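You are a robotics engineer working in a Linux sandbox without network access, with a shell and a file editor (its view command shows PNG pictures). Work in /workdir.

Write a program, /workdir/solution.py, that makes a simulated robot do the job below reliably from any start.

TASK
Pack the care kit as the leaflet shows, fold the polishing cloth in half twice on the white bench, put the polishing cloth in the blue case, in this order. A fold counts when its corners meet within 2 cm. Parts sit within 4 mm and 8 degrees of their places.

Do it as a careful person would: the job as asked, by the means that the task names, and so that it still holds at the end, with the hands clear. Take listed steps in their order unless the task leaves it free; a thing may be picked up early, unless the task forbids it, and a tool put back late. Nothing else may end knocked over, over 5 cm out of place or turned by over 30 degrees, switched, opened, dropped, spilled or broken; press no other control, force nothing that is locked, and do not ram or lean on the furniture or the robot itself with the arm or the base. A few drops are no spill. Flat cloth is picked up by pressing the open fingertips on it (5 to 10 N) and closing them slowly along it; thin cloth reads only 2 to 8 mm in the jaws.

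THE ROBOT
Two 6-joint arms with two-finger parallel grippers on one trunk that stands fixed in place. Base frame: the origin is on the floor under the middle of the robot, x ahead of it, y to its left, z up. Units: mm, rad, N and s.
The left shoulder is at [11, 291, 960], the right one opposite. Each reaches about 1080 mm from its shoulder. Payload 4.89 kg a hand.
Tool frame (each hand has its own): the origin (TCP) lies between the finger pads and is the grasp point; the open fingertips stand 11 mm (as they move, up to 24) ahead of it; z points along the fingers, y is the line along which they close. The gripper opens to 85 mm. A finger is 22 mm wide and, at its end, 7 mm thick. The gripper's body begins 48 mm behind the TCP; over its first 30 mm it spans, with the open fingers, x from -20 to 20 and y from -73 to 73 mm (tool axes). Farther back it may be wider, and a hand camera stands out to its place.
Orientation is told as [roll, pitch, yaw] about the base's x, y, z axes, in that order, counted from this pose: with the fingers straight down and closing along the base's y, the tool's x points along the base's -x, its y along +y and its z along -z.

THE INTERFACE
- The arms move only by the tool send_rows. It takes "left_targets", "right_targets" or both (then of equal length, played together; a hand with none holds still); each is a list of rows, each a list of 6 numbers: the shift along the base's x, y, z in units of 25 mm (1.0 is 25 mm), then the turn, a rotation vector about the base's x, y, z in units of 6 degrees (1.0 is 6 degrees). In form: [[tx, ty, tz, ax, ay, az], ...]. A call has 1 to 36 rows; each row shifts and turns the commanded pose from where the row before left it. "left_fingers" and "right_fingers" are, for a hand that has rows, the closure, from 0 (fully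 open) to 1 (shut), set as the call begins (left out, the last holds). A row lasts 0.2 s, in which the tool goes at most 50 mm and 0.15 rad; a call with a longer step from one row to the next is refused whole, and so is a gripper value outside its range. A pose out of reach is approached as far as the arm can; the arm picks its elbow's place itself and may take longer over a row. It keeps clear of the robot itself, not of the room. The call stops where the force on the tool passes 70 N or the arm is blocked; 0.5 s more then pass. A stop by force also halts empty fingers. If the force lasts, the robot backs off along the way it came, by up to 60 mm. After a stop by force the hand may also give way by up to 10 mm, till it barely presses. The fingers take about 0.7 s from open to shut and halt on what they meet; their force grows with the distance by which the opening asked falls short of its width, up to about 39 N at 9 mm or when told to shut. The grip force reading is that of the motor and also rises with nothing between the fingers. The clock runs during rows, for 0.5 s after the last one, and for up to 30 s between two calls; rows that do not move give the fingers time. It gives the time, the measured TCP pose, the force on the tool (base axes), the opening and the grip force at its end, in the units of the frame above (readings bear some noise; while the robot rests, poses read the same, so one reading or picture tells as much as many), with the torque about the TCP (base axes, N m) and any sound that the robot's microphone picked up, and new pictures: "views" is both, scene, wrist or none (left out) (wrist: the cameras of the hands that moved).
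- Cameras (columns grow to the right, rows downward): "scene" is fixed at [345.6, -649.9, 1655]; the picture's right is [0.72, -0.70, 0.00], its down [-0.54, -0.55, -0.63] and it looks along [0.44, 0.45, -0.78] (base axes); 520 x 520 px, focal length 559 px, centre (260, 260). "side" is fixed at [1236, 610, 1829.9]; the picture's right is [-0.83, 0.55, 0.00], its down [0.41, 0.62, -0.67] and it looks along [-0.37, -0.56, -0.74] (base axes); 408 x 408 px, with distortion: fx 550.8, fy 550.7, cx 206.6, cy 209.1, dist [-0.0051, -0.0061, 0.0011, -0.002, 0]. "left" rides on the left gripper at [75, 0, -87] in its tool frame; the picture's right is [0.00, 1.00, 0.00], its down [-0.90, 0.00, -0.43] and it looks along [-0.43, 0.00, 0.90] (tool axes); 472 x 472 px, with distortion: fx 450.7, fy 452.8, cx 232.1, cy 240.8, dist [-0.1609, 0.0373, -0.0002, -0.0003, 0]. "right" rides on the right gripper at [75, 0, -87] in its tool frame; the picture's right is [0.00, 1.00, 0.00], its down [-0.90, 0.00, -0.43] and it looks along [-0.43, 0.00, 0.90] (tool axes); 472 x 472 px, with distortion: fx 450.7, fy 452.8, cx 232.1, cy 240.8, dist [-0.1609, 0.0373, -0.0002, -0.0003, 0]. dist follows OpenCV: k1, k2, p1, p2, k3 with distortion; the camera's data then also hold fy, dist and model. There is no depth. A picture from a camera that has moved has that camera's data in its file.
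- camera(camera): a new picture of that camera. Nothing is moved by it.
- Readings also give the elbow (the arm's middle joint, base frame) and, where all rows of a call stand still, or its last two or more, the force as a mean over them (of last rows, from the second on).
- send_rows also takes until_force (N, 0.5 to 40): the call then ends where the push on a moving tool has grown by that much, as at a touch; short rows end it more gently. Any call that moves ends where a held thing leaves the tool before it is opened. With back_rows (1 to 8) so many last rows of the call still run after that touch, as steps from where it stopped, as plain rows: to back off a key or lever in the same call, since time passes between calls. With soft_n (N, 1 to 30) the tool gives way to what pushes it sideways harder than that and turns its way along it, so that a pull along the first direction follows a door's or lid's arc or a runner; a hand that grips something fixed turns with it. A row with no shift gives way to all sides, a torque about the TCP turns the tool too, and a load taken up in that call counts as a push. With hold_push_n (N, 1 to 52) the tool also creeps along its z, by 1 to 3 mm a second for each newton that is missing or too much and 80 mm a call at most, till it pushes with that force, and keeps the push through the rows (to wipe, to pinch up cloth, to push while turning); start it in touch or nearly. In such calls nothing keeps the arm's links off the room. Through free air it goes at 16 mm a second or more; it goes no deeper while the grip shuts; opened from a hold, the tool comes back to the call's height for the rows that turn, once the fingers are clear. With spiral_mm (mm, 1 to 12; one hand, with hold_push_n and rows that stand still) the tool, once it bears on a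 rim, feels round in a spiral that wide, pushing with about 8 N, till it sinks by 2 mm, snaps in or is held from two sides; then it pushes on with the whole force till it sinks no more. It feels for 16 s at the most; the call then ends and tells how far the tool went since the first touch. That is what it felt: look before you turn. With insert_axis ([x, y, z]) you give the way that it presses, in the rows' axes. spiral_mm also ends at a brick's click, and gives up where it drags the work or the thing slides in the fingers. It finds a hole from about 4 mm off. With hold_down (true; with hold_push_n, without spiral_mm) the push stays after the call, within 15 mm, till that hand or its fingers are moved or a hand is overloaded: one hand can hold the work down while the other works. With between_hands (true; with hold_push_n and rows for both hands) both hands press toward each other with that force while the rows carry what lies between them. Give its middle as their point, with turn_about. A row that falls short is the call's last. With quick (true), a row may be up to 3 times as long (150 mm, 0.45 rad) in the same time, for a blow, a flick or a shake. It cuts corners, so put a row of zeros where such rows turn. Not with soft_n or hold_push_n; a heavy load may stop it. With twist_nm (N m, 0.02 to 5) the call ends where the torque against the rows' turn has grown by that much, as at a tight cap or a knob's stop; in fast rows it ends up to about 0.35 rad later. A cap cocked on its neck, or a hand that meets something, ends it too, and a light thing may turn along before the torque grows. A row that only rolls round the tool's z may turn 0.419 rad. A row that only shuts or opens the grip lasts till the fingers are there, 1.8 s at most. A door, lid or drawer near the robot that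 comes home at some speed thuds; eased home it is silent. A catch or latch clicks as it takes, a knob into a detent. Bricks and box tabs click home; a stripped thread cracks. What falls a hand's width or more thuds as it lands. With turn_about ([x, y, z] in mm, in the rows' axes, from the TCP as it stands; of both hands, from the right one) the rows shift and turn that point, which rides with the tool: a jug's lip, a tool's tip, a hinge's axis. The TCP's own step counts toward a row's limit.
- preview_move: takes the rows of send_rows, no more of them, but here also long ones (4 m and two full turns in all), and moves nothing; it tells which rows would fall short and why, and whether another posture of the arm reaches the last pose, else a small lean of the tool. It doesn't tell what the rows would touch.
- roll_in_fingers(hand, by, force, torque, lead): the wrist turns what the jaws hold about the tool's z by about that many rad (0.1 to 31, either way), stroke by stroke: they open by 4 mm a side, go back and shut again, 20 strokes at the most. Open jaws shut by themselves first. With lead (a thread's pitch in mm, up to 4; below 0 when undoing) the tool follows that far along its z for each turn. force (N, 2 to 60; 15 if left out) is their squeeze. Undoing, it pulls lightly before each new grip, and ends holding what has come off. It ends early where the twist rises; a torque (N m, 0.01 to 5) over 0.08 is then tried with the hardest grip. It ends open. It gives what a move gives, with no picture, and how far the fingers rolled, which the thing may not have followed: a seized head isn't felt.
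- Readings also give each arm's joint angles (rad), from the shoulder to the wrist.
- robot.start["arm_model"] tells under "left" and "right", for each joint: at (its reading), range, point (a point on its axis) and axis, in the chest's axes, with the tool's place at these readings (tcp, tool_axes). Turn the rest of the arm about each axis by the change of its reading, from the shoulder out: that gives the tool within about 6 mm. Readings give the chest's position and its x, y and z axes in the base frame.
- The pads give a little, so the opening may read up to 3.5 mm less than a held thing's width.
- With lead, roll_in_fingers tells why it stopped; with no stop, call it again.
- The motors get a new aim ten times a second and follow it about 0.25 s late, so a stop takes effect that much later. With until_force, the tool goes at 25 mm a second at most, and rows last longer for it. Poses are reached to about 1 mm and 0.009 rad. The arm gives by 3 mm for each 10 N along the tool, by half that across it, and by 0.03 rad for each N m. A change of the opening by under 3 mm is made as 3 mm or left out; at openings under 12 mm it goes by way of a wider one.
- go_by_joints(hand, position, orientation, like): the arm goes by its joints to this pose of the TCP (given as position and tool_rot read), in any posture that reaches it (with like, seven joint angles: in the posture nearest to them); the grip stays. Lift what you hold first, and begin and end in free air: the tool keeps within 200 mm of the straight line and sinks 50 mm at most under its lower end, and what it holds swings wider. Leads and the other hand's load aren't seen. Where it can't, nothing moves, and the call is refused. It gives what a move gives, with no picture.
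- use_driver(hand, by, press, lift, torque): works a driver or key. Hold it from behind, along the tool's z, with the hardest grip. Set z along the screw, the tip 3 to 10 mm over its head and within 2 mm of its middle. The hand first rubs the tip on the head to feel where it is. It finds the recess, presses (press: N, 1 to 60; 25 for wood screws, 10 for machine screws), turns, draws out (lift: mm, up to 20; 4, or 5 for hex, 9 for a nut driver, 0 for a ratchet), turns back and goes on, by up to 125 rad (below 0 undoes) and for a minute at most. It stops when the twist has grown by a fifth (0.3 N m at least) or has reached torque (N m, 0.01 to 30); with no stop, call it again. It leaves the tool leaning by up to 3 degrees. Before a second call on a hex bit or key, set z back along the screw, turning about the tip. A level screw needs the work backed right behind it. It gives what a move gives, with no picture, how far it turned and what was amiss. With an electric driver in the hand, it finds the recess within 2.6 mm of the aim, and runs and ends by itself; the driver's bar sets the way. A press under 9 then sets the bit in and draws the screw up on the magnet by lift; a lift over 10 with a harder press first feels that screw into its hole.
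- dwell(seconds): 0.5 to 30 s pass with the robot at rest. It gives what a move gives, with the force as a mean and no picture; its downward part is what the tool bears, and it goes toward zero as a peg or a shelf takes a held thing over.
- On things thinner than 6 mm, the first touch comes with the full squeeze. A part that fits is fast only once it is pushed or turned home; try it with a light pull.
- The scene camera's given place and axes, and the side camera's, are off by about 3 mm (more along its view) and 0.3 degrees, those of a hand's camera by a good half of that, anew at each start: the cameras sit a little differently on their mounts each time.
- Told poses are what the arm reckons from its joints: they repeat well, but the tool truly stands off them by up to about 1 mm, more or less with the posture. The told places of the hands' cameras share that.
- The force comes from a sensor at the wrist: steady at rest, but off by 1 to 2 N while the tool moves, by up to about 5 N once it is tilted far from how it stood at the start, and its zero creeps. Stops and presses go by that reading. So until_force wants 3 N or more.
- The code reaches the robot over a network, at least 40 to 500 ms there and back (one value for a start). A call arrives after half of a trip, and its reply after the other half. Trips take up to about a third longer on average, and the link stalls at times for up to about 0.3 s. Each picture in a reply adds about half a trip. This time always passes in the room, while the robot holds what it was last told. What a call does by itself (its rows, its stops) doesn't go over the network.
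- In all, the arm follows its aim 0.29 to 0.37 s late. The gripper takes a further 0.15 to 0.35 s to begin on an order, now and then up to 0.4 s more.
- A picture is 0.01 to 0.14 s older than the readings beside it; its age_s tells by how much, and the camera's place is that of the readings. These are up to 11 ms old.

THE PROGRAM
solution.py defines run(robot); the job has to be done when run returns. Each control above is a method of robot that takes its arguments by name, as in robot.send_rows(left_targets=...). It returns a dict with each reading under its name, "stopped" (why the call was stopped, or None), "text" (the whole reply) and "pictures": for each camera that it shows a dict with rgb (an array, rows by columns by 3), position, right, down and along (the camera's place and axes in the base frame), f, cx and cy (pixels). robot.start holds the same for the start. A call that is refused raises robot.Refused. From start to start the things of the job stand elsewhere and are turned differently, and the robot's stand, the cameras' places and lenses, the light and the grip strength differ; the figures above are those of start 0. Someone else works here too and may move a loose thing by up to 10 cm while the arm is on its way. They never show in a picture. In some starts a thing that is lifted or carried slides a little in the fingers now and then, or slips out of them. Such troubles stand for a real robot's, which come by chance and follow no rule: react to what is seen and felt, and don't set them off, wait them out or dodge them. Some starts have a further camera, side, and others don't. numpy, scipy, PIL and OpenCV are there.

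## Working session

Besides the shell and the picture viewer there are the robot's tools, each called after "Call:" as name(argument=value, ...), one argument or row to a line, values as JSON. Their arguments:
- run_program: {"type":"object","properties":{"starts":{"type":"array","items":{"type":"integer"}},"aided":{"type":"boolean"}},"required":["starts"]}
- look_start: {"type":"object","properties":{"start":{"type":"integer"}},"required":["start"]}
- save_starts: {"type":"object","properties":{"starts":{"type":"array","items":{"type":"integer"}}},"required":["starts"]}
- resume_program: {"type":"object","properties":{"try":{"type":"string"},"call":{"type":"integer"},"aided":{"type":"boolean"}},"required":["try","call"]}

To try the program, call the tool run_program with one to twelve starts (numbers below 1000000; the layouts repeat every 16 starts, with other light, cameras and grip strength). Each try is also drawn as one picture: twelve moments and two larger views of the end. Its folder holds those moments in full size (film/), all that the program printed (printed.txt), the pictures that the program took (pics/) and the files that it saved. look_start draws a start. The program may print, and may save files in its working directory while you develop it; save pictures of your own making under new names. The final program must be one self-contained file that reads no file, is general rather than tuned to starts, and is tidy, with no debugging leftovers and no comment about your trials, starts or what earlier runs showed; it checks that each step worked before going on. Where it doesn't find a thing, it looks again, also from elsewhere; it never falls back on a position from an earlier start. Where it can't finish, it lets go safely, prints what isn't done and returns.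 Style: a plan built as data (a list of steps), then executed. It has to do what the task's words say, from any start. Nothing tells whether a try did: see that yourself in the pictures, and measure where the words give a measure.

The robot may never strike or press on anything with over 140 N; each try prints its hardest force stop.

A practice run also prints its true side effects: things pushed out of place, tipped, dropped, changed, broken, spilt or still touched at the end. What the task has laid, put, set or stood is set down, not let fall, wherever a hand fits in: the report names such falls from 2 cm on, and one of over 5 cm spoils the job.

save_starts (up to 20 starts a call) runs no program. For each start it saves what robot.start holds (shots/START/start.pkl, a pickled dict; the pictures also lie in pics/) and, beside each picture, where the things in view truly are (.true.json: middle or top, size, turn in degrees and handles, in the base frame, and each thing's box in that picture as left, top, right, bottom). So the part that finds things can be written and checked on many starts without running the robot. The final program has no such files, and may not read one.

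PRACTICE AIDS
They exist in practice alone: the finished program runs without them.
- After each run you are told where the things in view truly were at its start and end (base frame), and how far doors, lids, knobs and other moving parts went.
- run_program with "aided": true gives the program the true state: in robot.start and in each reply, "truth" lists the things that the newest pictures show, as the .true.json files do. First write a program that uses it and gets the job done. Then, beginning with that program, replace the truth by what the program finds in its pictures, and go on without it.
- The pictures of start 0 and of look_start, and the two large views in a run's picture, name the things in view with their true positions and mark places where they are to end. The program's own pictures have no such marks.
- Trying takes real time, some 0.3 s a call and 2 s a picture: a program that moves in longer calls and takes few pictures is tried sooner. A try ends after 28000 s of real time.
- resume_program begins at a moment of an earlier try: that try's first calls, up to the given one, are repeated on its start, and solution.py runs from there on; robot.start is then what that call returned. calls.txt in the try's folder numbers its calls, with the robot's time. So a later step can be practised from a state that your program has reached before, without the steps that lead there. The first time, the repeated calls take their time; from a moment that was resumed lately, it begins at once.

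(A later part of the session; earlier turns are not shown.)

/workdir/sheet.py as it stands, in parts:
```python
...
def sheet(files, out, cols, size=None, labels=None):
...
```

```bash
cd /workdir && cat src/c_kit.py; cat e12.py
```

```text
# ---------------------------------------------------------------- the kit

BENCH = 740.0
CASE_HALF = np.array([135.0, 145.0])
CASE_FLOOR = BENCH + 4
CASE_RIM = BENCH + 24
INSERT_TOP = BENCH + 20
INSERT_FROM = 81.0
HOLE_ROW = 112.0


@dataclass(frozen=True)
class Part:
    """A part's bands are (bottom z, radius, top z, radius, colour, sides), from the bottom up."""
    name: str
    hole_x: float
    hole: float
    width: float
    tips: float
    symmetry: int
    bands: tuple

    @property
    def height(self):
        return self.bands[-1][2]

    @property
    def radius(self):
        return max(band[1] for band in self.bands)

    @property
    def colours(self):
        return sorted({band[4] for band in self.bands} - {"pale"})

    @property
    def hexagonal(self):
        return self.symmetry == 6

    @property
    def sunk(self):
        """What shows of the part when it sits in its hole."""
        depth = INSERT_TOP - CASE_FLOOR
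        return replace(self, bands=tuple((max(band[0], depth), *band[1:]) for band in self.bands if band[2] > depth))


KIT = (
    Part("glass cleaner bottle", -107.5, 32.0, 30.0, 22.0, 0,
         ((0, 14.6, 18.6, 14.6, "cyan", 36), (18.6, 14.6, 46.4, 14.6, "pale", 36), (46.4, 14.6, 54.6, 14.6, "cyan", 36),
          (54.6, 14.6, 62.8, 6.6, "cyan", 36), (62.8, 9, 76.5, 9, "pale", 36))),
    Part("brass gland", -64.5, 24.0, 26.0, 19.5, 6,
         ((0, 10.3, 18.2, 10.3, "yellow", 36), (18.2, 14.7, 22.5, 14.7, "yellow", 6), (22.5, 11, 29.4, 11, "yellow", 36),
          (29.4, 14.7, 39, 14.7, "yellow", 6), (39, 6.3, 39, 6.3, "black", 36))),
    Part("grease tub", -21.5, 37.0, 36.0, 22.5, 1,
         ((0, 17.3, 30, 17.3, "pale", 36), (30, 18, 36.7, 18, "red", 36))),
    Part("stopping plug", 21.5, 21.0, 23.0, 18.5, 6,
         ((0, 9.2, 18.7, 9.2, "black", 36), (18.7, 13.2, 29.7, 13.2, "black", 6))),
    Part("drying capsule", 64.5, 28.0, 26.0, 20.0, 0,
         ((0, 11.9, 14.1, 11.9, "green", 36), (14.1, 11.9, 32.4, 11.9, "pale", 36), (32.4, 11.9, 35.1, 11.9, "green", 36),
          (35.1, 11.9, 42.5, 12.8, "pale", 36))),
    Part("touch-up paint pot", 107.5, 31.0, 29.5, 20.0, 0,
         ((0, 13.7, 16.2, 13.7, "amber", 36), (16.2, 13.7, 30.7, 13.7, "pale", 36), (30.7, 13.7, 35.9, 13.7, "amber", 36),
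          (35.9, 15, 36, 15, "pale", 36), (38.3, 11.3, 38.3, 11.3, "amber", 36))),
)


@dataclass
class Sighting:
    """Where a part is: the middle of its foot, its axes and how well the picture bears that out."""
    foot: np.ndarray
    axes: np.ndarray
    score: float = 0.0

    @property
    def yaw(self):
        return bearing(self.axes[:, 0])

    @property
    def upright(self):
        return self.axes[2, 2] > 0.9


def draw_part(view, part, foot, axes, margin):
    """How the part would look: the corner of a patch of the picture, and each colour's cover of it."""
    outlines = [view.project(foot + np.vstack([ring(r0, z0, sides), ring(r1, z1, sides)]) @ axes.T)
                for z0, r0, z1, r1, _, sides in part.bands]
    everything = np.vstack(outlines)
    corner = np.floor(everything.min(0)).astype(int) - margin
    size = np.ceil(everything.max(0)).astype(int) + margin - corner
    if size.max() > 2 * len(view.rgb):
        return corner, None
    fine = 3
    canvas = np.full(size[::-1] * fine, -1, np.int8)
    eye = (view.position - foot) @ axes[:, 2]
    for k in sorted(range(len(outlines)), key=lambda k: -abs((part.bands[k][0] + part.bands[k][2]) / 2 - eye)):
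        colour = part.bands[k][4]
        hull = cv2.convexHull(np.int32(((outlines[k] - corner + 0.5) * fine - 0.5) * 16))
        cv2.fillConvexPoly(canvas, hull, part.colours.index(colour) if colour in part.colours else 9, shift=4)
    return corner, [cv2.resize(np.float32(canvas == k), tuple(size), interpolation=cv2.INTER_AREA)
                    for k in range(len(part.colours))]


def patch(image, corner, size):
    """A piece of an image, with zeros where it runs over the border."""
    shift = np.float32([[1, 0, -corner[0]], [0, 1, -corner[1]]])
    return cv2.warpAffine(image, shift, (int(size[0]), int(size[1])), flags=cv2.INTER_NEAREST)


def summit(scores):
    """The highest score, and its column and row to a fraction."""
    row, column = np.unravel_index(np.argmax(scores), scores.shape)
    place = np.array([column, row], float)
    for axis, line in enumerate((scores[row], scores[:, column])):
        k = int(place[axis])
        if 0 < k < len(line) - 1:
            place[axis] += 0.5 * (line[k + 1] - line[k - 1]) / max(2 * line[k] - line[k - 1] - line[k + 1], 1e-9)
    return float(scores[row, column]), place


def match_part(view, part, foot, axes, reach, blur):
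    """Slides the drawn part over the picture by up to reach (mm): the best score and the shift in pixels."""
    scale = view.scale(foot + axes[:, 2] * part.height / 2)
    sigma, reach = blur * scale, int(reach * scale) + 1
    corner, covers = draw_part(view, part, foot, axes, int(2.5 * sigma))
    if covers is None:
        return 0.0, np.zeros(2)
    size = np.array(covers[0].shape[::-1]) + 2 * reach
    clear = patch(view.clear, corner - reach, size)
    agreed = seen = expected = whole = 0
    for name, cover in zip(part.colours, covers):
        image = patch(view.colour(name), corner - reach, size) * clear
        detail = (image - cv2.GaussianBlur(image, (0, 0), sigma)
                  / np.maximum(cv2.GaussianBlur(clear, (0, 0), sigma), 1e-3)) * clear
        wanted = cover - cv2.GaussianBlur(cover, (0, 0), sigma)
        around = np.float32(cv2.GaussianBlur(sum(covers), (0, 0), sigma) > 0.08)
        agreed += cv2.matchTemplate(detail, wanted, cv2.TM_CCORR)
        seen += cv2.matchTemplate(detail ** 2, around, cv2.TM_CCORR)
        expected += cv2.matchTemplate(clear, wanted ** 2, cv2.TM_CCORR)
        whole += float((wanted ** 2).sum())
    expected = np.maximum(expected, 0.6 * whole + 1e-6)
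    score, place = summit(agreed / np.sqrt(expected * np.maximum(seen, 0.5 * expected)))
    return score, place - reach


def fit_part(view, part, guess, reach, blur=2.0):
    """Moves a sighting over its level to where the picture fits best."""
    lift = guess.axes[:, 2] * part.height * 0.7
    score, shift = match_part(view, part, guess.foot, guess.axes, reach, blur)
    middle = guess.foot + lift
    moved = at(view.locate(view.project(middle) + shift, middle[2]), middle[2])
    return Sighting(moved - lift, guess.axes, score)


def lid_text_yaw(view, part, foot):
    """The direction in which the two lines of text on a lid run; the upper line is the shorter."""
    steps = np.arange(-14, 14.1, 0.25)
    points = grid(steps, steps, part.height)
    ink = ramp(view.sample(view.rgb[..., 1], foot + points), 0.4, 0.8) * (np.hypot(*points.T[:2]) < 14)
    xy, ink = points[..., :2].reshape(-1, 2), ink.ravel() + 1e-9
    xy = xy - np.average(xy, 0, ink)
    yaws = np.radians(np.arange(0, 180, 1.0))
    rows = [np.histogram(xy @ heading(yaw + math.pi / 2), 280, (-14, 14), weights=ink)[0] for yaw in yaws]
    yaw = yaws[np.argmax((ndimage.gaussian_filter1d(rows, 3.0, axis=1) ** 2).sum(1))]
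    upper_is_longer = (ink * (xy @ heading(yaw)) ** 2) @ (xy @ heading(yaw + math.pi / 2)) > 0
    return yaw + math.pi * upper_is_longer


def refine_part(view, part, guess, reach):
    """The exact place and turn of an upright part from a close view."""
    best = fit_part(view, part, fit_part(view, part, guess, reach, 4.0), 3.0)
    if part.hexagonal:
        yaws = np.radians(np.arange(0, 60, 5))
        scores = np.array([fit_part(view, part, Sighting(best.foot, turn(yaw * UP)), 2.0).score for yaw in yaws])
        best.axes = turn(np.angle(scores @ np.exp(6j * yaws)) / 6 * UP)
    best = fit_part(view, part, best, 2.0)
    if part.symmetry == 1:
        best.axes = turn(lid_text_yaw(view, part, best.foot) * UP)
    return best


def blobs(view, part):
    """Pixels around which there is about as much of the part's colour as the part has."""
    image = sum(view.colour(name) for name in part.colours[-1:]) * view.clear
    sigma = 7.0 * view.focal[0] / max(view.position[2] - BENCH, 100.0)
    response = cv2.GaussianBlur(image, (0, 0), 0.7 * sigma) - cv2.GaussianBlur(image, (0, 0), 2 * sigma)
    peaks = np.argwhere((response == ndimage.maximum_filter(response, int(3 * sigma))) & (response > 0.015))
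    return [peak[::-1] for peak in sorted(peaks, key=lambda peak: -response[tuple(peak)])[:25]]


def upright_sightings(view, part):
    """Every place in a picture at which the part might be standing."""
    found = []
    for pixel in blobs(view, part):
        xy = view.locate(pixel, BENCH + part.height / 2)
        if dist(xy, view.position[:2]) < 1.3 * (view.position[2] - BENCH):
            rough = fit_part(view, part, Sighting(at(xy, BENCH), np.eye(3)), 25.0, 4.0)
            if rough.score > 0.4:
                found.append(fit_part(view, part, rough, 4.0, 4.0))
    return found


class Case(Frame):
    """The case's middle and turn. Its row of holes runs along its x, on the side of its +y."""

    def hole(self, part):
        return self.place(part.hole_x, HOLE_ROW)


def mosaic(views, name, points):
    """A colour's mean over the views that show each of the points, and whether any does."""
    total = sum(view.sample(view.colour(name) * view.clear, points) for view in views)
    count = sum(view.sample(view.clear, points) for view in views)
    return total / np.maximum(count, 1e-3), count > 0.5


def find_case(views):
    """The blue tray with the pale insert along one side; None if no picture shows it."""
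    step, half = 3.0, 72
    xs, ys = np.arange(100, 1400, step), np.arange(-1000, 700, step)
    blue, seen = (np.float32(image) for image in mosaic(views, "blue", grid(xs, ys, BENCH + 12)))
    offsets = grid(*[np.arange(-half, half + 1) * step] * 2, 0)
    best = (0.0, None)
    for yaw in np.radians(np.arange(0, 360, 3)):
        local = Case(np.zeros(2), yaw).local(offsets)
        inside = (np.abs(local) < CASE_HALF).all(-1)
        insert = (np.abs(local) < CASE_HALF - 7).all(-1) & (local[..., 1] > INSERT_FROM)
        pattern = np.float32(inside - 0.75 * insert)
        gain = 2 * cv2.matchTemplate(blue, pattern, cv2.TM_CCORR) - cv2.matchTemplate(seen, pattern ** 2, cv2.TM_CCORR)
        score, (column, row) = summit(gain / (pattern ** 2).sum())
        if score > best[0]:
            best = (score, Case(np.array([xs[0] + (row + half) * step, ys[0] + (column + half) * step]), yaw))
    return best[1] if best[0] > 0.5 else None


def hole_rims(view, case, parts, reach):
    """For each of these parts' holes, the rays to where the pale insert begins around it."""
    rims = []
    offsets = np.arange(-reach, reach + 0.01, 0.2)
    spokes = ring(1.0, 0, 40)
    for part in parts:
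        centre = at(case.hole(part), INSERT_TOP)
        points = centre + spokes[:, None] * (part.hole / 2 + offsets)[None, :, None]
        slope = ndimage.gaussian_filter1d(view.sample(view.rgb[..., 0], points), 2.5, axis=1, order=1) * 5
        found = []
        for spoke, line, clear in zip(spokes, slope, view.sample(view.clear, points)):
            strength, (k, _) = summit(line[None] * (clear > 0.99))
            if strength > 0.1 and 1 < k < len(line) - 2 and clear[max(int(k) - 6, 0):int(k) + 7].min() > 0.99:
                found.append(centre + spoke * (part.hole / 2 - reach + 0.2 * k))
        if len(found) >= 8:
            rims.append((part, view.rays(view.project(np.array(found)))))
    return rims


def rim_errors(view, case, rims):
    return np.concatenate([np.zeros(0)] + [np.linalg.norm(view.meet(rays, INSERT_TOP) - case.hole(part), axis=1)
                                           - part.hole / 2 for part, rays in rims])


def fit_case(view, case, parts, reaches=(9.0, 4.0, 2.0)):
    """The case's exact pose from the rims of empty holes, and how many whole rims bear it out."""
    pivot = np.mean([part.hole_x for part in parts]), HOLE_ROW

    def moved(change):
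        turned = Case(np.zeros(2), case.yaw + change[2] / 100)
        return Case(case.place(*pivot) + change[:2] - turned.place(*pivot), turned.yaw)

    for reach in reaches:
        rims = hole_rims(view, case, parts, reach)
        if not rims:
            return case, 0.0
        case = moved(least_squares(lambda c: np.r_[rim_errors(view, moved(c), rims), 0.3 * c[2]], np.zeros(3),
                                   loss="cauchy", f_scale=reach / 5).x)
    return case, float((np.abs(rim_errors(view, case, rims)) < 0.7).sum() / 40)


def calibrate_mount(views, case):
    """How the hand camera really sits: the mount with which all views agree on the holes."""
    fits = [(view, *fit_case(view, case, KIT)) for view in views]
    sights = [(view, hole_rims(view, seen, KIT, 2.0)) for view, seen, support in fits if support > 1.5]
    if len(sights) < 3:
        return None

    def errors(values):
        pose = Case(case.xy + values[6:8], case.yaw + values[8] / 100)
        for view, _ in sights:
            view.remount(values[:6] * [1, 1, 1, 0.002, 0.002, 0.002])
        return np.concatenate([rim_errors(view, pose, rims) for view, rims in sights] + [values[:6] * 1.0])

    values = least_squares(errors, np.zeros(9), loss="soft_l1", f_scale=1.0).x
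    return values[:6] * [1, 1, 1, 0.002, 0.002, 0.002], Case(case.xy + values[6:8], case.yaw + values[8] / 100)
def run(robot):
    cell = Cell(robot)
    cell.rig.move('left', PARKED['left'], tool())
    try:
        survey(cell, KIT); calibrate(cell)
        for part in KIT: pack(cell, part)
    except Trouble as e:
        print('TROUBLE', e)
    cell.travel(PACKER, PARKED[PACKER], tool())
```

View /workdir/runs/027_start23/sheet.png

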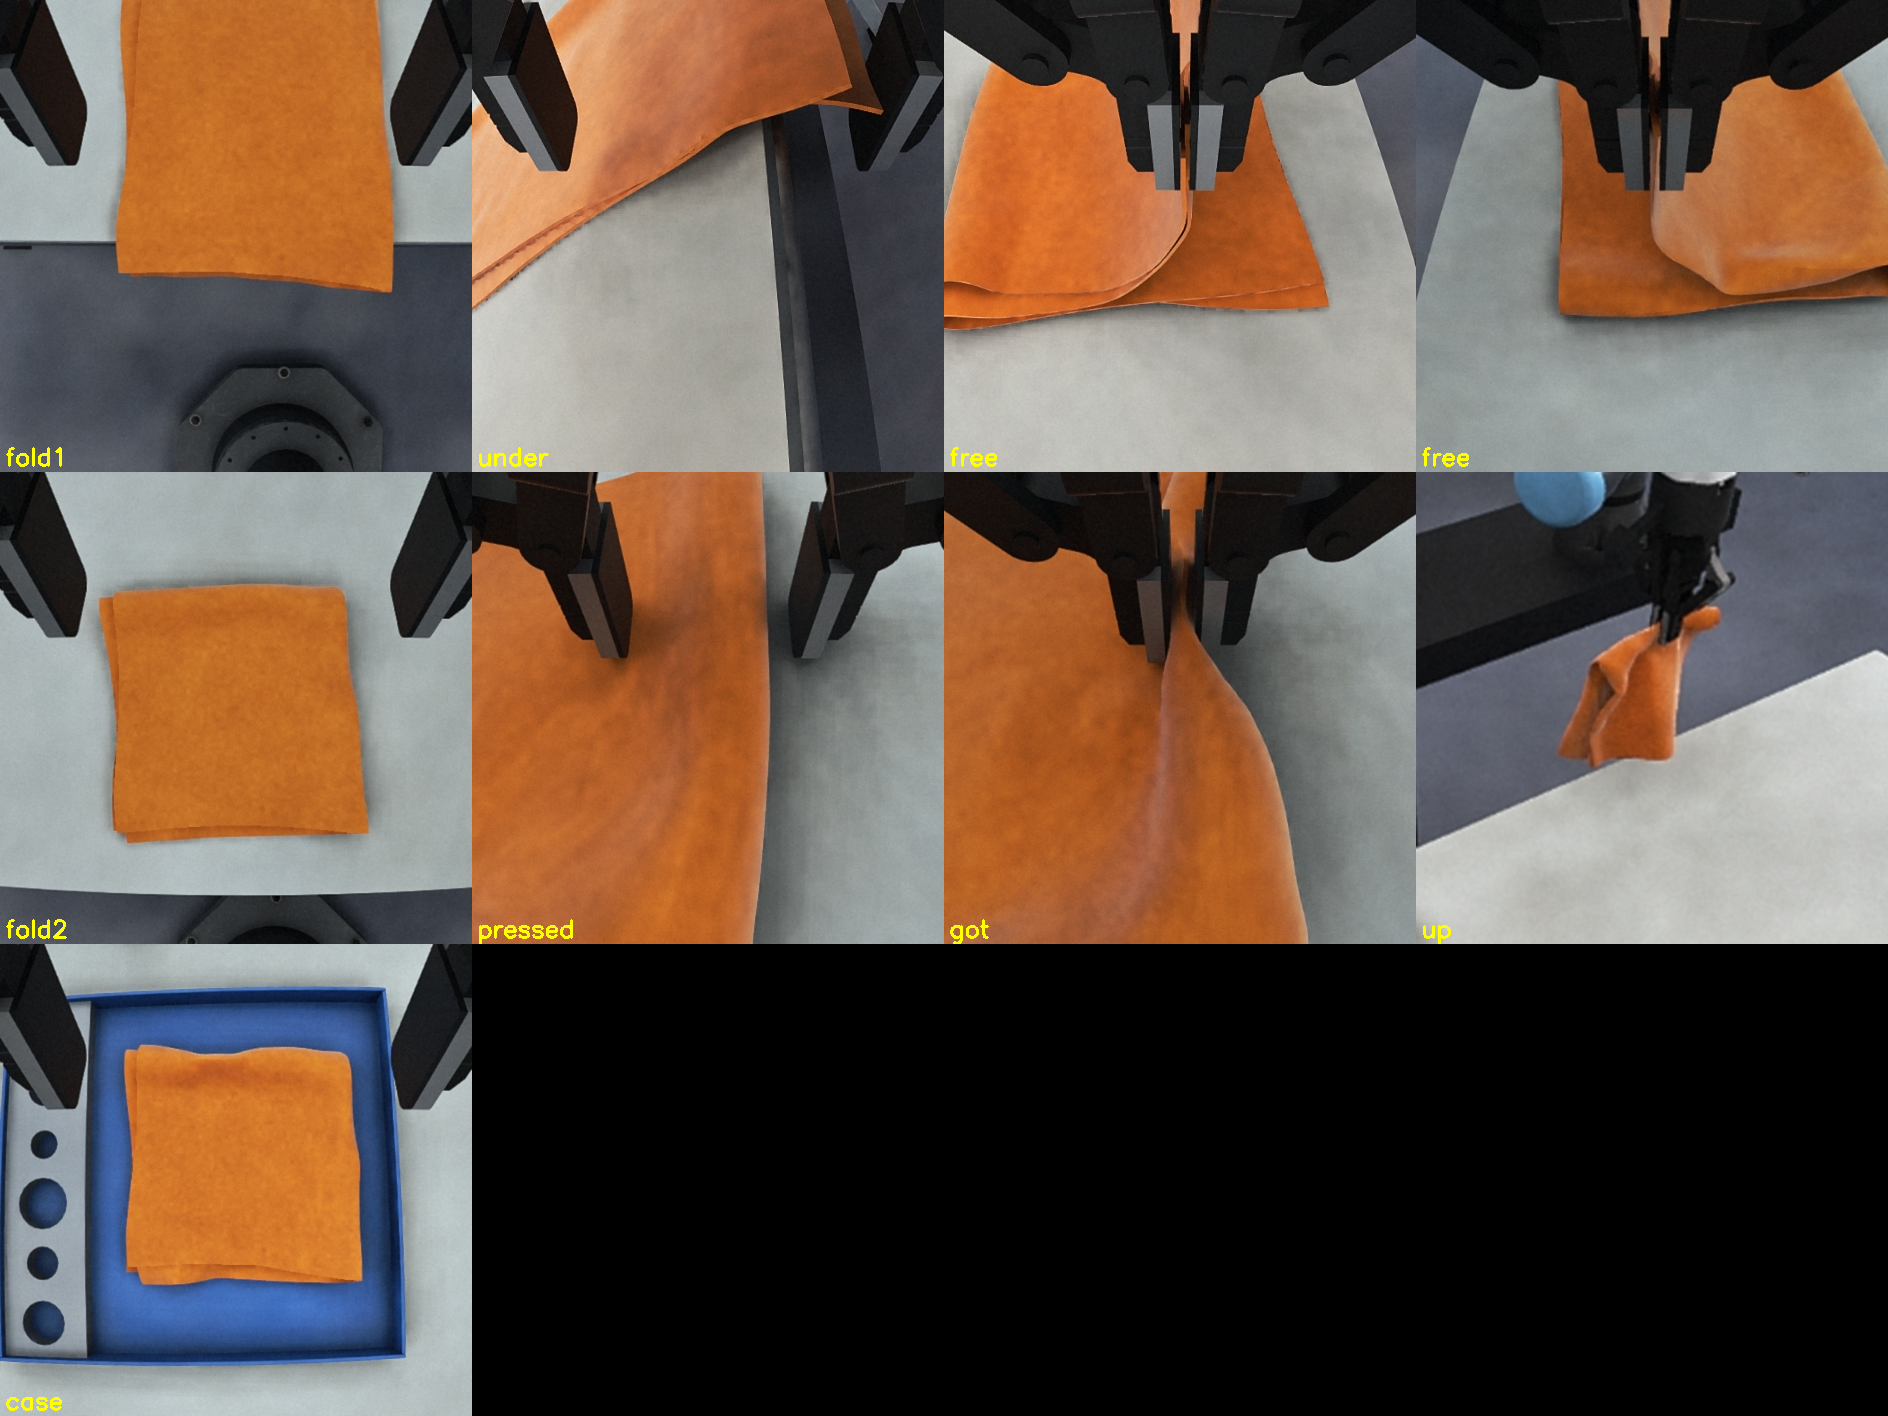

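```bash
cd /workdir && python3 -c "
import cv2, numpy as np
rows=[]
for s in (16,18,20,22,26):
    im=cv2.imread(f'runs/027_start{s}/sheet.png')
    t=[im[472:944,472*k:472*(k+1)] for k in range(4)]+[im[944:1416,0:472]]
    rows.append(np.hstack(t))
cv2.imwrite('v/a.png',cv2.resize(np.vstack(rows),None,fx=0.72,fy=0.72,interpolation=cv2.INTER_AREA))
"; tail -40 runs/027_start16/calls.txt
```

```text
54 115.3 s camera
55 122.3 s send_rows
56 123.2 s send_rows
57 124.3 s send_rows
58 127.8 s send_rows
59 127.9 s camera
60 129.3 s send_rows
61 131.2 s send_rows
62 133.0 s send_rows
63 134.1 s send_rows
64 138.2 s send_rows
65 143.7 s send_rows
66 145.4 s send_rows
67 148.8 s send_rows
68 149.9 s send_rows
69 151.6 s send_rows
70 153.4 s send_rows
71 154.3 s send_rows
72 156.0 s send_rows
73 157.6 s send_rows
74 159.1 s send_rows
75 160.7 s send_rows
76 162.2 s send_rows
77 163.8 s send_rows
78 164.7 s send_rows
79 166.6 s send_rows
80 171.1 s send_rows
81 171.2 s camera
82 171.4 s camera
83 175.9 s send_rows
84 177.5 s dwell
85 184.2 s send_rows
86 184.4 s camera
87 186.0 s send_rows
88 187.5 s send_rows
89 189.1 s send_rows
90 190.8 s send_rows
91 191.9 s send_rows
92 193.5 s send_rows
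93 194.4 s send_rows
```

View /workdir/v/a.png

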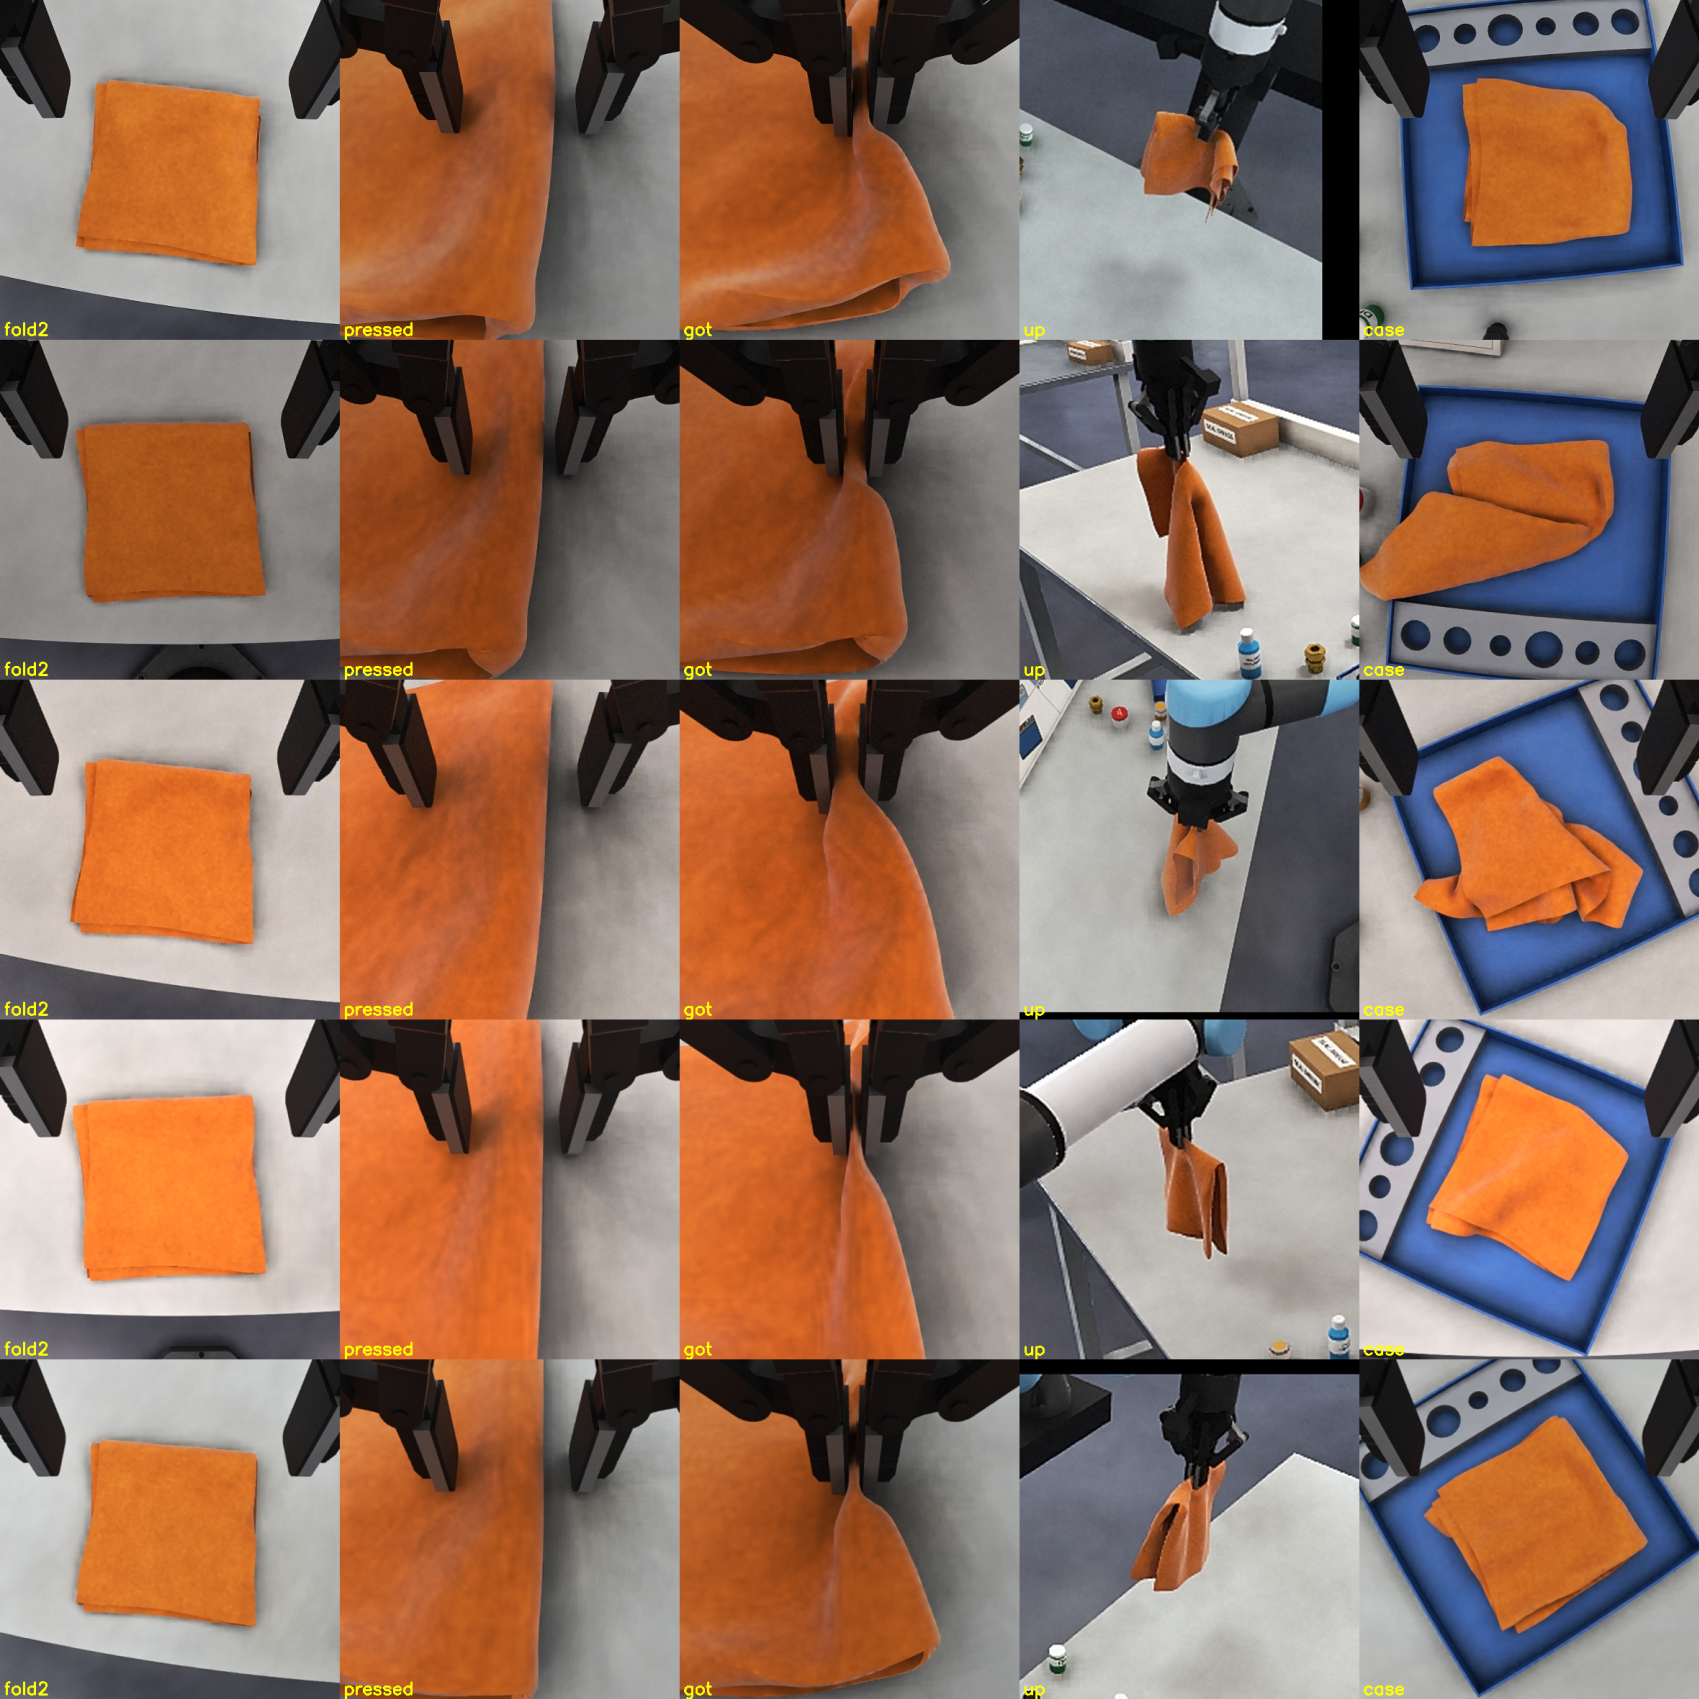

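```bash
cd /workdir && grep -l -i "flip" e*.py; cat e19.py; echo ------; cat e20.py | tail -60; for s in 16 18 20 22 23 26; do echo $s $(wc -l < runs/027_start$s/calls.txt); ls runs/027_start$s/pics | tail -12 | tr '\n' ' '; echo; done
```

```text
e17.py
e18.py
e19.py
import traceback
def run(robot):
    try: trial(robot)
    except Exception as e: dbg('TROUBLE', traceback.format_exc()[-600:])
q = np.pi / 2
def side_tool(h, lean, splay=0.12):
    """closing in the x-z plane, camera outward"""
    R = tool(-S[h] * q, lean, 0.0)
    return R @ turn([0, -splay, 0])
def hem_pinch(cell, N, lean):
    rig = cell.rig
    def poses(out, z, w):
        P = {}
        for h in N:
            R = side_tool(h, lean); up = R[:, 1] * np.sign(R[2, 1])
            P[h] = at(N[h] - [out, 0], BENCH + z) + up * w / 2 - R[:, 2] * tip_ahead(w), R
        return P
    ok = rig.glide(poses(45, 90, 56), openings={h: 56 for h in N}) and rig.glide(poses(40, -32, 56), 25) and rig.glide(poses(6, -32, 56), 10)
    if not ok: dbg('hem', rig.reply['stopped'], [rig.pose(h)[0] for h in N]); raise Trouble('reach')
    for h in N: look(cell, h, 'under')
    rig.glide(poses(5, 6, 56), 8)
    for w in (40, 24, 10): rig.glide(poses(4, 6, w), openings={h: w for h in N})
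    rig.stay(list(N), 1, {h: 0 for h in N}); dbg('faces', *[(rig.opening(h), rig.force(h)) for h in N])
    for h in N: look(cell, h, 'pinch')
def bar1(x, y, phi, W, z):
    return {h: tips(np.array([x, y]) + S[h] * W * heading(phi), z, tool(phi)) for h in HANDS}
def trial(robot):
    resumed(robot); cell = Cell(robot); rig = cell.rig
    rig.glide({h: (PARKED[h], tool()) for h in HANDS})
    r = robot.camera(camera='scene'); T0 = truth(r); C = corners(r)[:, :2]; edge = T0['white bench']['top'][0] - 352
    cc = T0['care case']; case = Case(np.array(cc['centre'][:2]), np.radians(cc['yaw']))
    rel, way = {815: (0, 'side'), 700: (0.6, 'flip'), 771: (0.6, 'side'), 740: (0, 'flip'), 656: (0.6, 'side'), 787: (0, 'O'), 750: (0, 'O')}[int(cc['centre'][0])]; dbg('variant', rel, way)
    l, r = (C[0] + C[3]) / 2, (C[1] + C[2]) / 2
    c, phi, W = (l + r) / 2, bearing(l - r), dist(l, r) / 2 - 14
    gather(cell, {h: (c + S[h] * W * heading(phi), tool(phi)) for h in HANDS}, 38)
    x = edge - 8 + W; y = 10 if edge < 500 else 40; yh = y + 215
    play(rig, bar1, [(*c, phi, W, 2), (*c, phi, W, 20), (*c, phi, W, 180), (x, yh, 0, W, 180), (x, yh - 10, 0, W, 166), (x, yh - 60, 0, W, 136), (x, yh - 135, 0, W, 70), (x, yh - 195, 0, W, 25), (x, y, 0, W, 6)])
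    rig.stay(HANDS, 4, {h: 22 for h in HANDS}); rig.glide({h: (rig.aim[h][0] + 35 * UP, None) for h in HANDS}, 8); rig.glide({h: (at(rig.aim[h][0], 900), None) for h in HANDS})
    rig.move('left', PARKED['left'], tool()); v = top(cell, 'right', np.array([edge + 100, y + 80]), 'fold1')
    K = outline_corners(cloth_patch([v], np.array([edge + 140, y + 80]), 220, 1.0)); K = K[np.argsort(K[:, 0])[:2]]; K = dict(zip(('right', 'left'), K[np.argsort(K[:, 1])])); dbg('near', K, edge)
    rig.move('right', [edge, -200, 950], tool())
    N = {h: np.array([edge, K[h][1] - S[h] * 22]) for h in HANDS}
    hem_pinch(cell, N, 0.77)
    W2 = dist(N['left'], N['right']) / 2; y0 = (N['left'][1] + N['right'][1]) / 2; depth = {h: edge - 4 - K[h][0] for h in HANDS}
    def bar2(x, y, z, lean, a=0.0):
        Z = turn(a * UP)
        return {h: tips(np.array([x, y]) + S[h] * W2 * heading(a + q), z, Z @ side_tool(h, lean)) for h in HANDS}
    y2 = 20.0 if edge > 500 else 60.0; xh = edge + 5; L = 326
    play(rig, bar2, [(edge - 4, y0, 6, 0.77), (edge, y0, 40, 0.6), (edge + 60, y0, 200, 0.2), (edge + 90, y0, L + 20, 0), (xh, y2, L + 20, 0)], 20); C3(rig, 'hang'); zoom(cell, (xh, y2, 900), 'hang')
    play(rig, bar2, [(xh, y2, L + 20, 0), (xh + 40, y2, L - 12, 0), (xh + 200, y2, L - 140, 0), (xh + 170, y2, 140, 0), (xh + 115, y2, 75, 0)], 16); C3(rig, 'laid'); zoom(cell, (xh + 100, y2, 780), 'laid')
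    T = {}
    for h in HANDS:
        T[h], full = corner_in(look(cell, h, 'free'), np.array([xh + 55, y2 + S[h] * (W2 + 22)]), -S[h] * np.pi / 4); dbg(h, 'free', T[h], full)
    a = bearing(T['left'] - T['right']) - q; u = heading(a)
    m = T['left'] - (W2 + 22) * heading(a + q) + (depth['left'] + (3 if rel == 0 else 0)) * u; dbg('place', m, a, depth)
    play(rig, bar2, [(xh + 115, y2, 75, 0, 0), (*(m + 18 * u), 35, rel, a), (*m, 8 + 8 * rel, rel, a)], 8); C3(rig, 'placed')
    if rel:
        rig.stay(HANDS, 4, {h: 14 for h in HANDS}); rig.glide({h: (rig.aim[h][0] + at(-35 * u, 4), None) for h in HANDS}, 6)
    else:
        for w in (14, 30, 54): rig.stay(HANDS, 2, {h: w for h in HANDS})
    rig.glide({h: (rig.aim[h][0] + 40 * UP, None) for h in HANDS}, 10); rig.glide({h: (at(rig.aim[h][0], 900), None) for h in HANDS})
    rig.move('left', PARKED['left'], tool()); sq = m + 70 * u
    v = top(cell, 'right', sq, 'fold2', 300); C = corners(rig.reply)[:, :2]
    K = outline_corners(cloth_patch([v], sq, 200, 1.0)); k = (np.argmin([dist(p, C.mean(0)) for p in K]) + 2) % 4
    h = 'right'; one = lambda x, y, a, z, lean=0.0: {h: tips((x, y), z, tool(a, lean))}
    mid = case.place(0, -31)
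    if way == 'side':
        e0 = (K[k] + K[(k - 1) % 4]) / 2; a = bearing(K[k] - K[(k - 1) % 4]) + q; e = heading(a); dbg('side', e0, a); w = 56
        pin = e0 + (w - 6) * e; R = tool(a - q, 0.1, a)
        rig.move(h, *tips(pin - w / 2 * e, 60, R), opening=w); rig.move(h, *tips(pin - w / 2 * e, 8, R), 10); rig.stay([h], 5, hold_push_n=7)
        for w1 in (48, 40, 32, 24, 16, 0):
            rig.move(h, rig.aim[h][0] + at((w - max(w1, 8)) / 2 * e, 0), opening=w1, hold_push_n=7); w = w1
        rig.stay([h], 4, hold_push_n=7); dbg('side shut', rig.opening(h), rig.pose(h)[0]); look(cell, h, 'got'); C3(rig, 'got', False)
        p = rig.aim[h][0][:2]; a = a - q; rig.move(h, *tips(p, 12, tool(a)), 8)
        play(rig, one, [(*p, a, 12), (*(p + 10 * e), a, 40), (*(p + 60 * e), a, 200)]); C3(rig, 'up'); zoom(cell, at(p + 60 * e, 860), 'up')
        b = q + wrap(case.yaw - q, np.pi); e2 = heading(b); b -= q
        play(rig, one, [(*(p + 60 * e), a, 200), (*(p + 60 * e), a, 250), (*(mid + 105 * e2), b, 250)], 30)
        play(rig, one, [(*(mid + 105 * e2), b, 250), (*(mid + 105 * e2), b, 160), (*(mid + 65 * e2), b, 125), (*(mid + 0 * e2), b, 70), (*(mid - 50 * e2), b, 30), (*(mid - 65 * e2), b, 14)], 12); C3(rig, 'in')
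        for w in (20, 34, 50): rig.stay([h], 2, {h: w})
    else:
        a = bearing(K[(k + 2) % 4] - K[k]); p = K[k] + 14 * heading(a); e = heading(a); dbg('K', K, k, a)
        gather(cell, {h: (p, tool(a))}, 60); look(cell, h, 'got')
        play(rig, one, [(*p, a, 2), (*(p + 10 * e), a, 40), (*(p + 80 * e), a, 255)]); C3(rig, 'up'); zoom(cell, at(p + 80 * e, 880), 'up')
        b = max((case.yaw + j for j in (np.pi / 4, 3 * np.pi / 4)), key=lambda b: min(rig.reach[h].slack(*tips(mid + t * heading(b), z, tool(0))) for t, z in ((150, 255), (-115, 10))))
        e2 = heading(b); b = wrap(b + (np.pi if way == 'flip' else 0)); dbg('b', b); ln = -0.5 if way == 'flip' else 0
        play(rig, one, [(*(p + 80 * e), a, 255), (*(p + 80 * e), a, 320), (*(mid + 140 * e2), b, 320)], 30)
        play(rig, one, [(*(mid + 140 * e2), b, 320, 0), (*(mid + 140 * e2), b, 240, 0), (*(mid + 95 * e2), b, 205, ln / 2), (*(mid + 0 * e2), b, 130, ln), (*(mid - 85 * e2), b, 45, ln), (*(mid - 108 * e2), b, 22, ln)], 12); C3(rig, 'in')
        rig.stay([h], 4, {h: 24})
    rig.shift(h, UP * 40, 8); top(cell, h, mid, 'case', 300)
------
def previews(rig):
    for edge in (405, 455, 605):
        for y0 in (0, 90):
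            for splay, cam in ((0.12, 1), (0.4, 1), (0.7, 1), (0.5, -1)):
                lean = 0.77; paths = {}
                for h in HANDS:
                    R = side_tool(h, lean, splay, cam); up = R[:, 1] * np.sign(R[2, 1]); N = np.array([edge, y0 + S[h] * 60])
                    pose = lambda out, z, w: (at(N - [out, 0], BENCH + z) + up * w / 2 - R[:, 2] * tip_ahead(w), R)
                    paths[h] = [tips(N + [60, S[h] * 80], 200, side_tool(h, 0.2, splay, cam)), pose(50, 60, 80), pose(50, -42, 80), pose(5, -42, 80), pose(5, 5, 20)]
                dbg(edge, y0, splay, cam, preview(rig, paths)[:330].replace('hand would fall short', '').replace("the arm would meet", ''))
def trial(robot):
    resumed(robot); cell = Cell(robot); rig = cell.rig
    rig.glide({h: (PARKED[h], tool()) for h in HANDS})
    r = robot.camera(camera='scene'); T0 = truth(r); C = corners(r)[:, :2]; edge = T0['white bench']['top'][0] - 352
    key = int(T0['care case']['centre'][0])
    if key == 700: return previews(rig)
    sign, inset = {815: (1, 14), 771: (-1, 14), 740: (1, 22), 656: (-1, 22)}[key]; dbg('variant', sign, inset)
    l, r = (C[0] + C[3]) / 2, (C[1] + C[2]) / 2
    c, phi, W = (l + r) / 2, bearing(l - r), dist(l, r) / 2 - inset
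    gather(cell, {h: (c + S[h] * W * heading(phi), tool(phi)) for h in HANDS}, 38)
    x = edge + 25 + W; y = 95 if sign > 0 else 300; d = -sign; yh = y - 215 * d
    play(rig, bar1, [(*c, phi, W, 2), (*c, phi, W, 20), (*c, phi, W - 1, 184)]); OFF(rig, 'lifted')
    play(rig, bar1, [(*c, phi, W - 1, 184), (x, yh, 0, W - 1, 184)]); was = W - 1
    for n, slack in enumerate((6, 2.5, 0, 1)):
        w = W - slack
        play(rig, bar1, [(x, yh, 0, was, 184), (x, yh, 0, w, 184)]); was = w; OFF(rig, 'hang %.1f' % slack)
        keys = [(x, yh, 0, w, 184), (x, yh + 10 * d, 0, w, 166), (x, yh + 60 * d, 0, w, 136), (x, yh + 135 * d, 0, w, 70), (x, yh + 195 * d, 0, w, 25), (x, y, 0, w, 6)]
        play(rig, bar1, keys); OFF(rig, ' laid')
        if n < 3: play(rig, bar1, [keys[-1], (x, y, 0, w, 20), (x, y - 100 * d, 0, w, 184), keys[0]], 20)
    was = x
    for dx in (10, -20) if sign < 0 else (-20, 10):
        play(rig, bar1, [(was, y, 0, w, 6), (x + dx, y, 0, w, 6)], 8); was = x + dx; OFF(rig, 'drag %d' % dx)
    play(rig, bar1, [(was, y, 0, w, 6), (x - 10, y, 0, w, 6)], 8); OFF(rig, 'drag -10')
    rig.stay(HANDS, 4, {h: 22 for h in HANDS}); rig.glide({h: (rig.aim[h][0] + 35 * UP, None) for h in HANDS}, 8); rig.glide({h: (at(rig.aim[h][0], 900), None) for h in HANDS})
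    c = OFF(rig, 'free'); rig.move('right', PARKED['right'], tool())
    top_layer, under = ((1, 2), (0, 3)) if False else (None, None)
    mid = c[:, :2].mean(0); top(cell, 'left', mid + [0, 80 * d], 'fold1')
    t = (0, 1) if c[0][2] + c[1][2] > c[2][2] + c[3][2] else (3, 2); u = (3, 2) if t == (0, 1) else (0, 1)
    way = np.sign((c[list(u)] - c[list(t)])[:, 0].sum()); lead = max(t, key=lambda i: way * c[i][0]); dbg('top', t, way)
    p = c[lead][:2] + [-way * 45, 25 * d]
    if way > 0: p[0] = min(p[0], 860)
    for F in (3, 5):
        rig.move('left', *tips(p, 40, tool()), opening=0); rig.move('left', *tips(p, 6, tool()), 10); rig.stay(['left'], 4, hold_push_n=F)
        rig.shift('left', np.array([way * 9, 0, 0]), 3, hold_push_n=F); OFF(rig, 'dragged'); rig.shift('left', UP * 30, 10); OFF(rig, ' up')
    top(cell, 'left', mid + [0, 80 * d], 'tidied')
16 93
091_right.json 091_right.png 099_right.json 099_right.png 103_scene.json 103_scene.png 104_scene.json 104_scene.png 109_scene.json 109_scene.png 116_right.json 116_right.png 
18 93
097_right.json 097_right.png 103_right.json 103_right.png 107_scene.json 107_scene.png 108_scene.json 108_scene.png 113_scene.json 113_scene.png 121_right.json 121_right.png 
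20 95
093_right.json 093_right.png 102_right.json 102_right.png 106_scene.json 106_scene.png 107_scene.json 107_scene.png 112_scene.json 112_scene.png 120_right.json 120_right.png 
22 91
090_right.json 090_right.png 096_right.json 096_right.png 100_scene.json 100_scene.png 101_scene.json 101_scene.png 106_scene.json 106_scene.png 114_right.json 114_right.png 
23 94
091_right.json 091_right.png 099_right.json 099_right.png 103_scene.json 103_scene.png 104_scene.json 104_scene.png 109_scene.json 109_scene.png 117_right.json 117_right.png 
26 94
093_right.json 093_right.png 101_right.json 101_right.png 105_scene.json 105_scene.png 106_scene.json 106_scene.png 111_scene.json 111_scene.png 119_right.json 119_right.png 
```

```bash
cd /workdir && grep -l -E "variant.*(flip|O)" runs/*/log.txt | head -20; for f in $(grep -l -E "variant.*(flip| O)" runs/*/log.txt | tail -4); do echo == $f; grep -E "variant|fold2|gather|^up|^in|^case" $f | cut -c1-170; done; sed -n 62,72p runs/027_start16/calls.txt; for s in 18 20 22 23 26; do grep -n camera runs/027_start$s/calls.txt | tail -5 | tr '\n' ';'; echo; done
```

```text
runs/020_start16/log.txt
runs/020_start22/log.txt
runs/020_start23/log.txt
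runs/022_start16/log.txt
runs/022_start22/log.txt
runs/022_start23/log.txt
runs/023_start18/log.txt
runs/023_start22/log.txt
== runs/022_start22/log.txt
variant 8 3 0 O
fold2 [[558, 61, 741], [551, 63, 747], [554, 47, 743], [561, 52, 741]] d01 9 d23 9 d03 9 d12 17 all 17 open 0.27 top 772 t108
up [[615, 92, 809], [592, 74, 838], [602, 77, 822], [599, 84, 825]] d01 41 d23 8 d03 24 d12 19 all 41 open 0.11 top 1025 t135
in [[702, -380, 745], [712, -385, 751], [696, -382, 750], [710, -383, 748]] d01 13 d23 14 d03 9 d12 16 all 16 open 0.21 top 786 t149
case [[702, -380, 745], [712, -384, 751], [696, -382, 751], [709, -383, 748]] d01 12 d23 13 d03 8 d12 16 all 16 open 0.22 top 779 t158
== runs/022_start23/log.txt
variant 6 6 0.50 O
fold2 [[460, 38, 741], [463, 20, 743], [466, 14, 741], [469, 31, 741]] d01 18 d23 17 d03 11 d12 7 all 25 open 0.27 top 779 t110
up [[507, 74, 814], [492, 66, 844], [497, 68, 835], [489, 79, 835]] d01 34 d23 14 d03 28 d12 10 all 34 open 0.11 top 1030 t136
in [[617, -377, 747], [626, -377, 752], [620, -380, 749], [649, -376, 747]] d01 10 d23 29 d03 32 d12 7 all 32 open 0.18 top 790 t150
case [[617, -376, 746], [626, -377, 752], [619, -380, 749], [649, -376, 747]] d01 11 d23 30 d03 32 d12 8 all 32 open 0.19 top 783 t159
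== runs/023_start18/log.txt
variant 0.60 flip
== runs/023_start22/log.txt
variant 0 flip
fold2 [[579, 54, 741], [693, -65, 759], [574, 95, 755], [537, 93, 735]] d01 166 d23 42 d03 58 d12 199 all 223 open 0.26 top 777 t105
up [[572, -3, 782], [626, -13, 1009], [587, 41, 824], [559, 24, 788]] d01 234 d23 49 d03 31 d12 197 all 234 open 0.09 top 1020 t134
in [[738, -406, 745], [774, -598, 772], [761, -457, 745], [741, -428, 745]] d01 197 d23 35 d03 22 d12 144 all 197 open 0.22 top 790 t150
case [[738, -406, 745], [780, -620, 779], [761, -457, 745], [741, -428, 745]] d01 221 d23 35 d03 22 d12 168 all 221 open 0.24 top 787 t159
62 133.0 s send_rows
63 134.1 s send_rows
64 138.2 s send_rows
65 143.7 s send_rows
66 145.4 s send_rows
67 148.8 s send_rows
68 149.9 s send_rows
69 151.6 s send_rows
70 153.4 s send_rows
71 154.3 s send_rows
72 156.0 s send_rows
55:55 135.2 s camera;61:61 153.4 s camera;81:81 200.8 s camera;82:82 201.4 s camera;86:86 215.9 s camera;
54:54 131.8 s camera;60:60 149.2 s camera;83:83 198.3 s camera;84:84 198.8 s camera;88:88 213.8 s camera;
54:54 111.6 s camera;59:59 124.2 s camera;79:79 163.5 s camera;80:80 163.6 s camera;84:84 177.3 s camera;
55:55 113.0 s camera;60:60 125.7 s camera;82:82 169.1 s camera;83:83 169.2 s camera;87:87 183.1 s camera;
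54:54 130.6 s camera;60:60 147.8 s camera;82:82 194.1 s camera;83:83 194.7 s camera;87:87 209.4 s camera;
```

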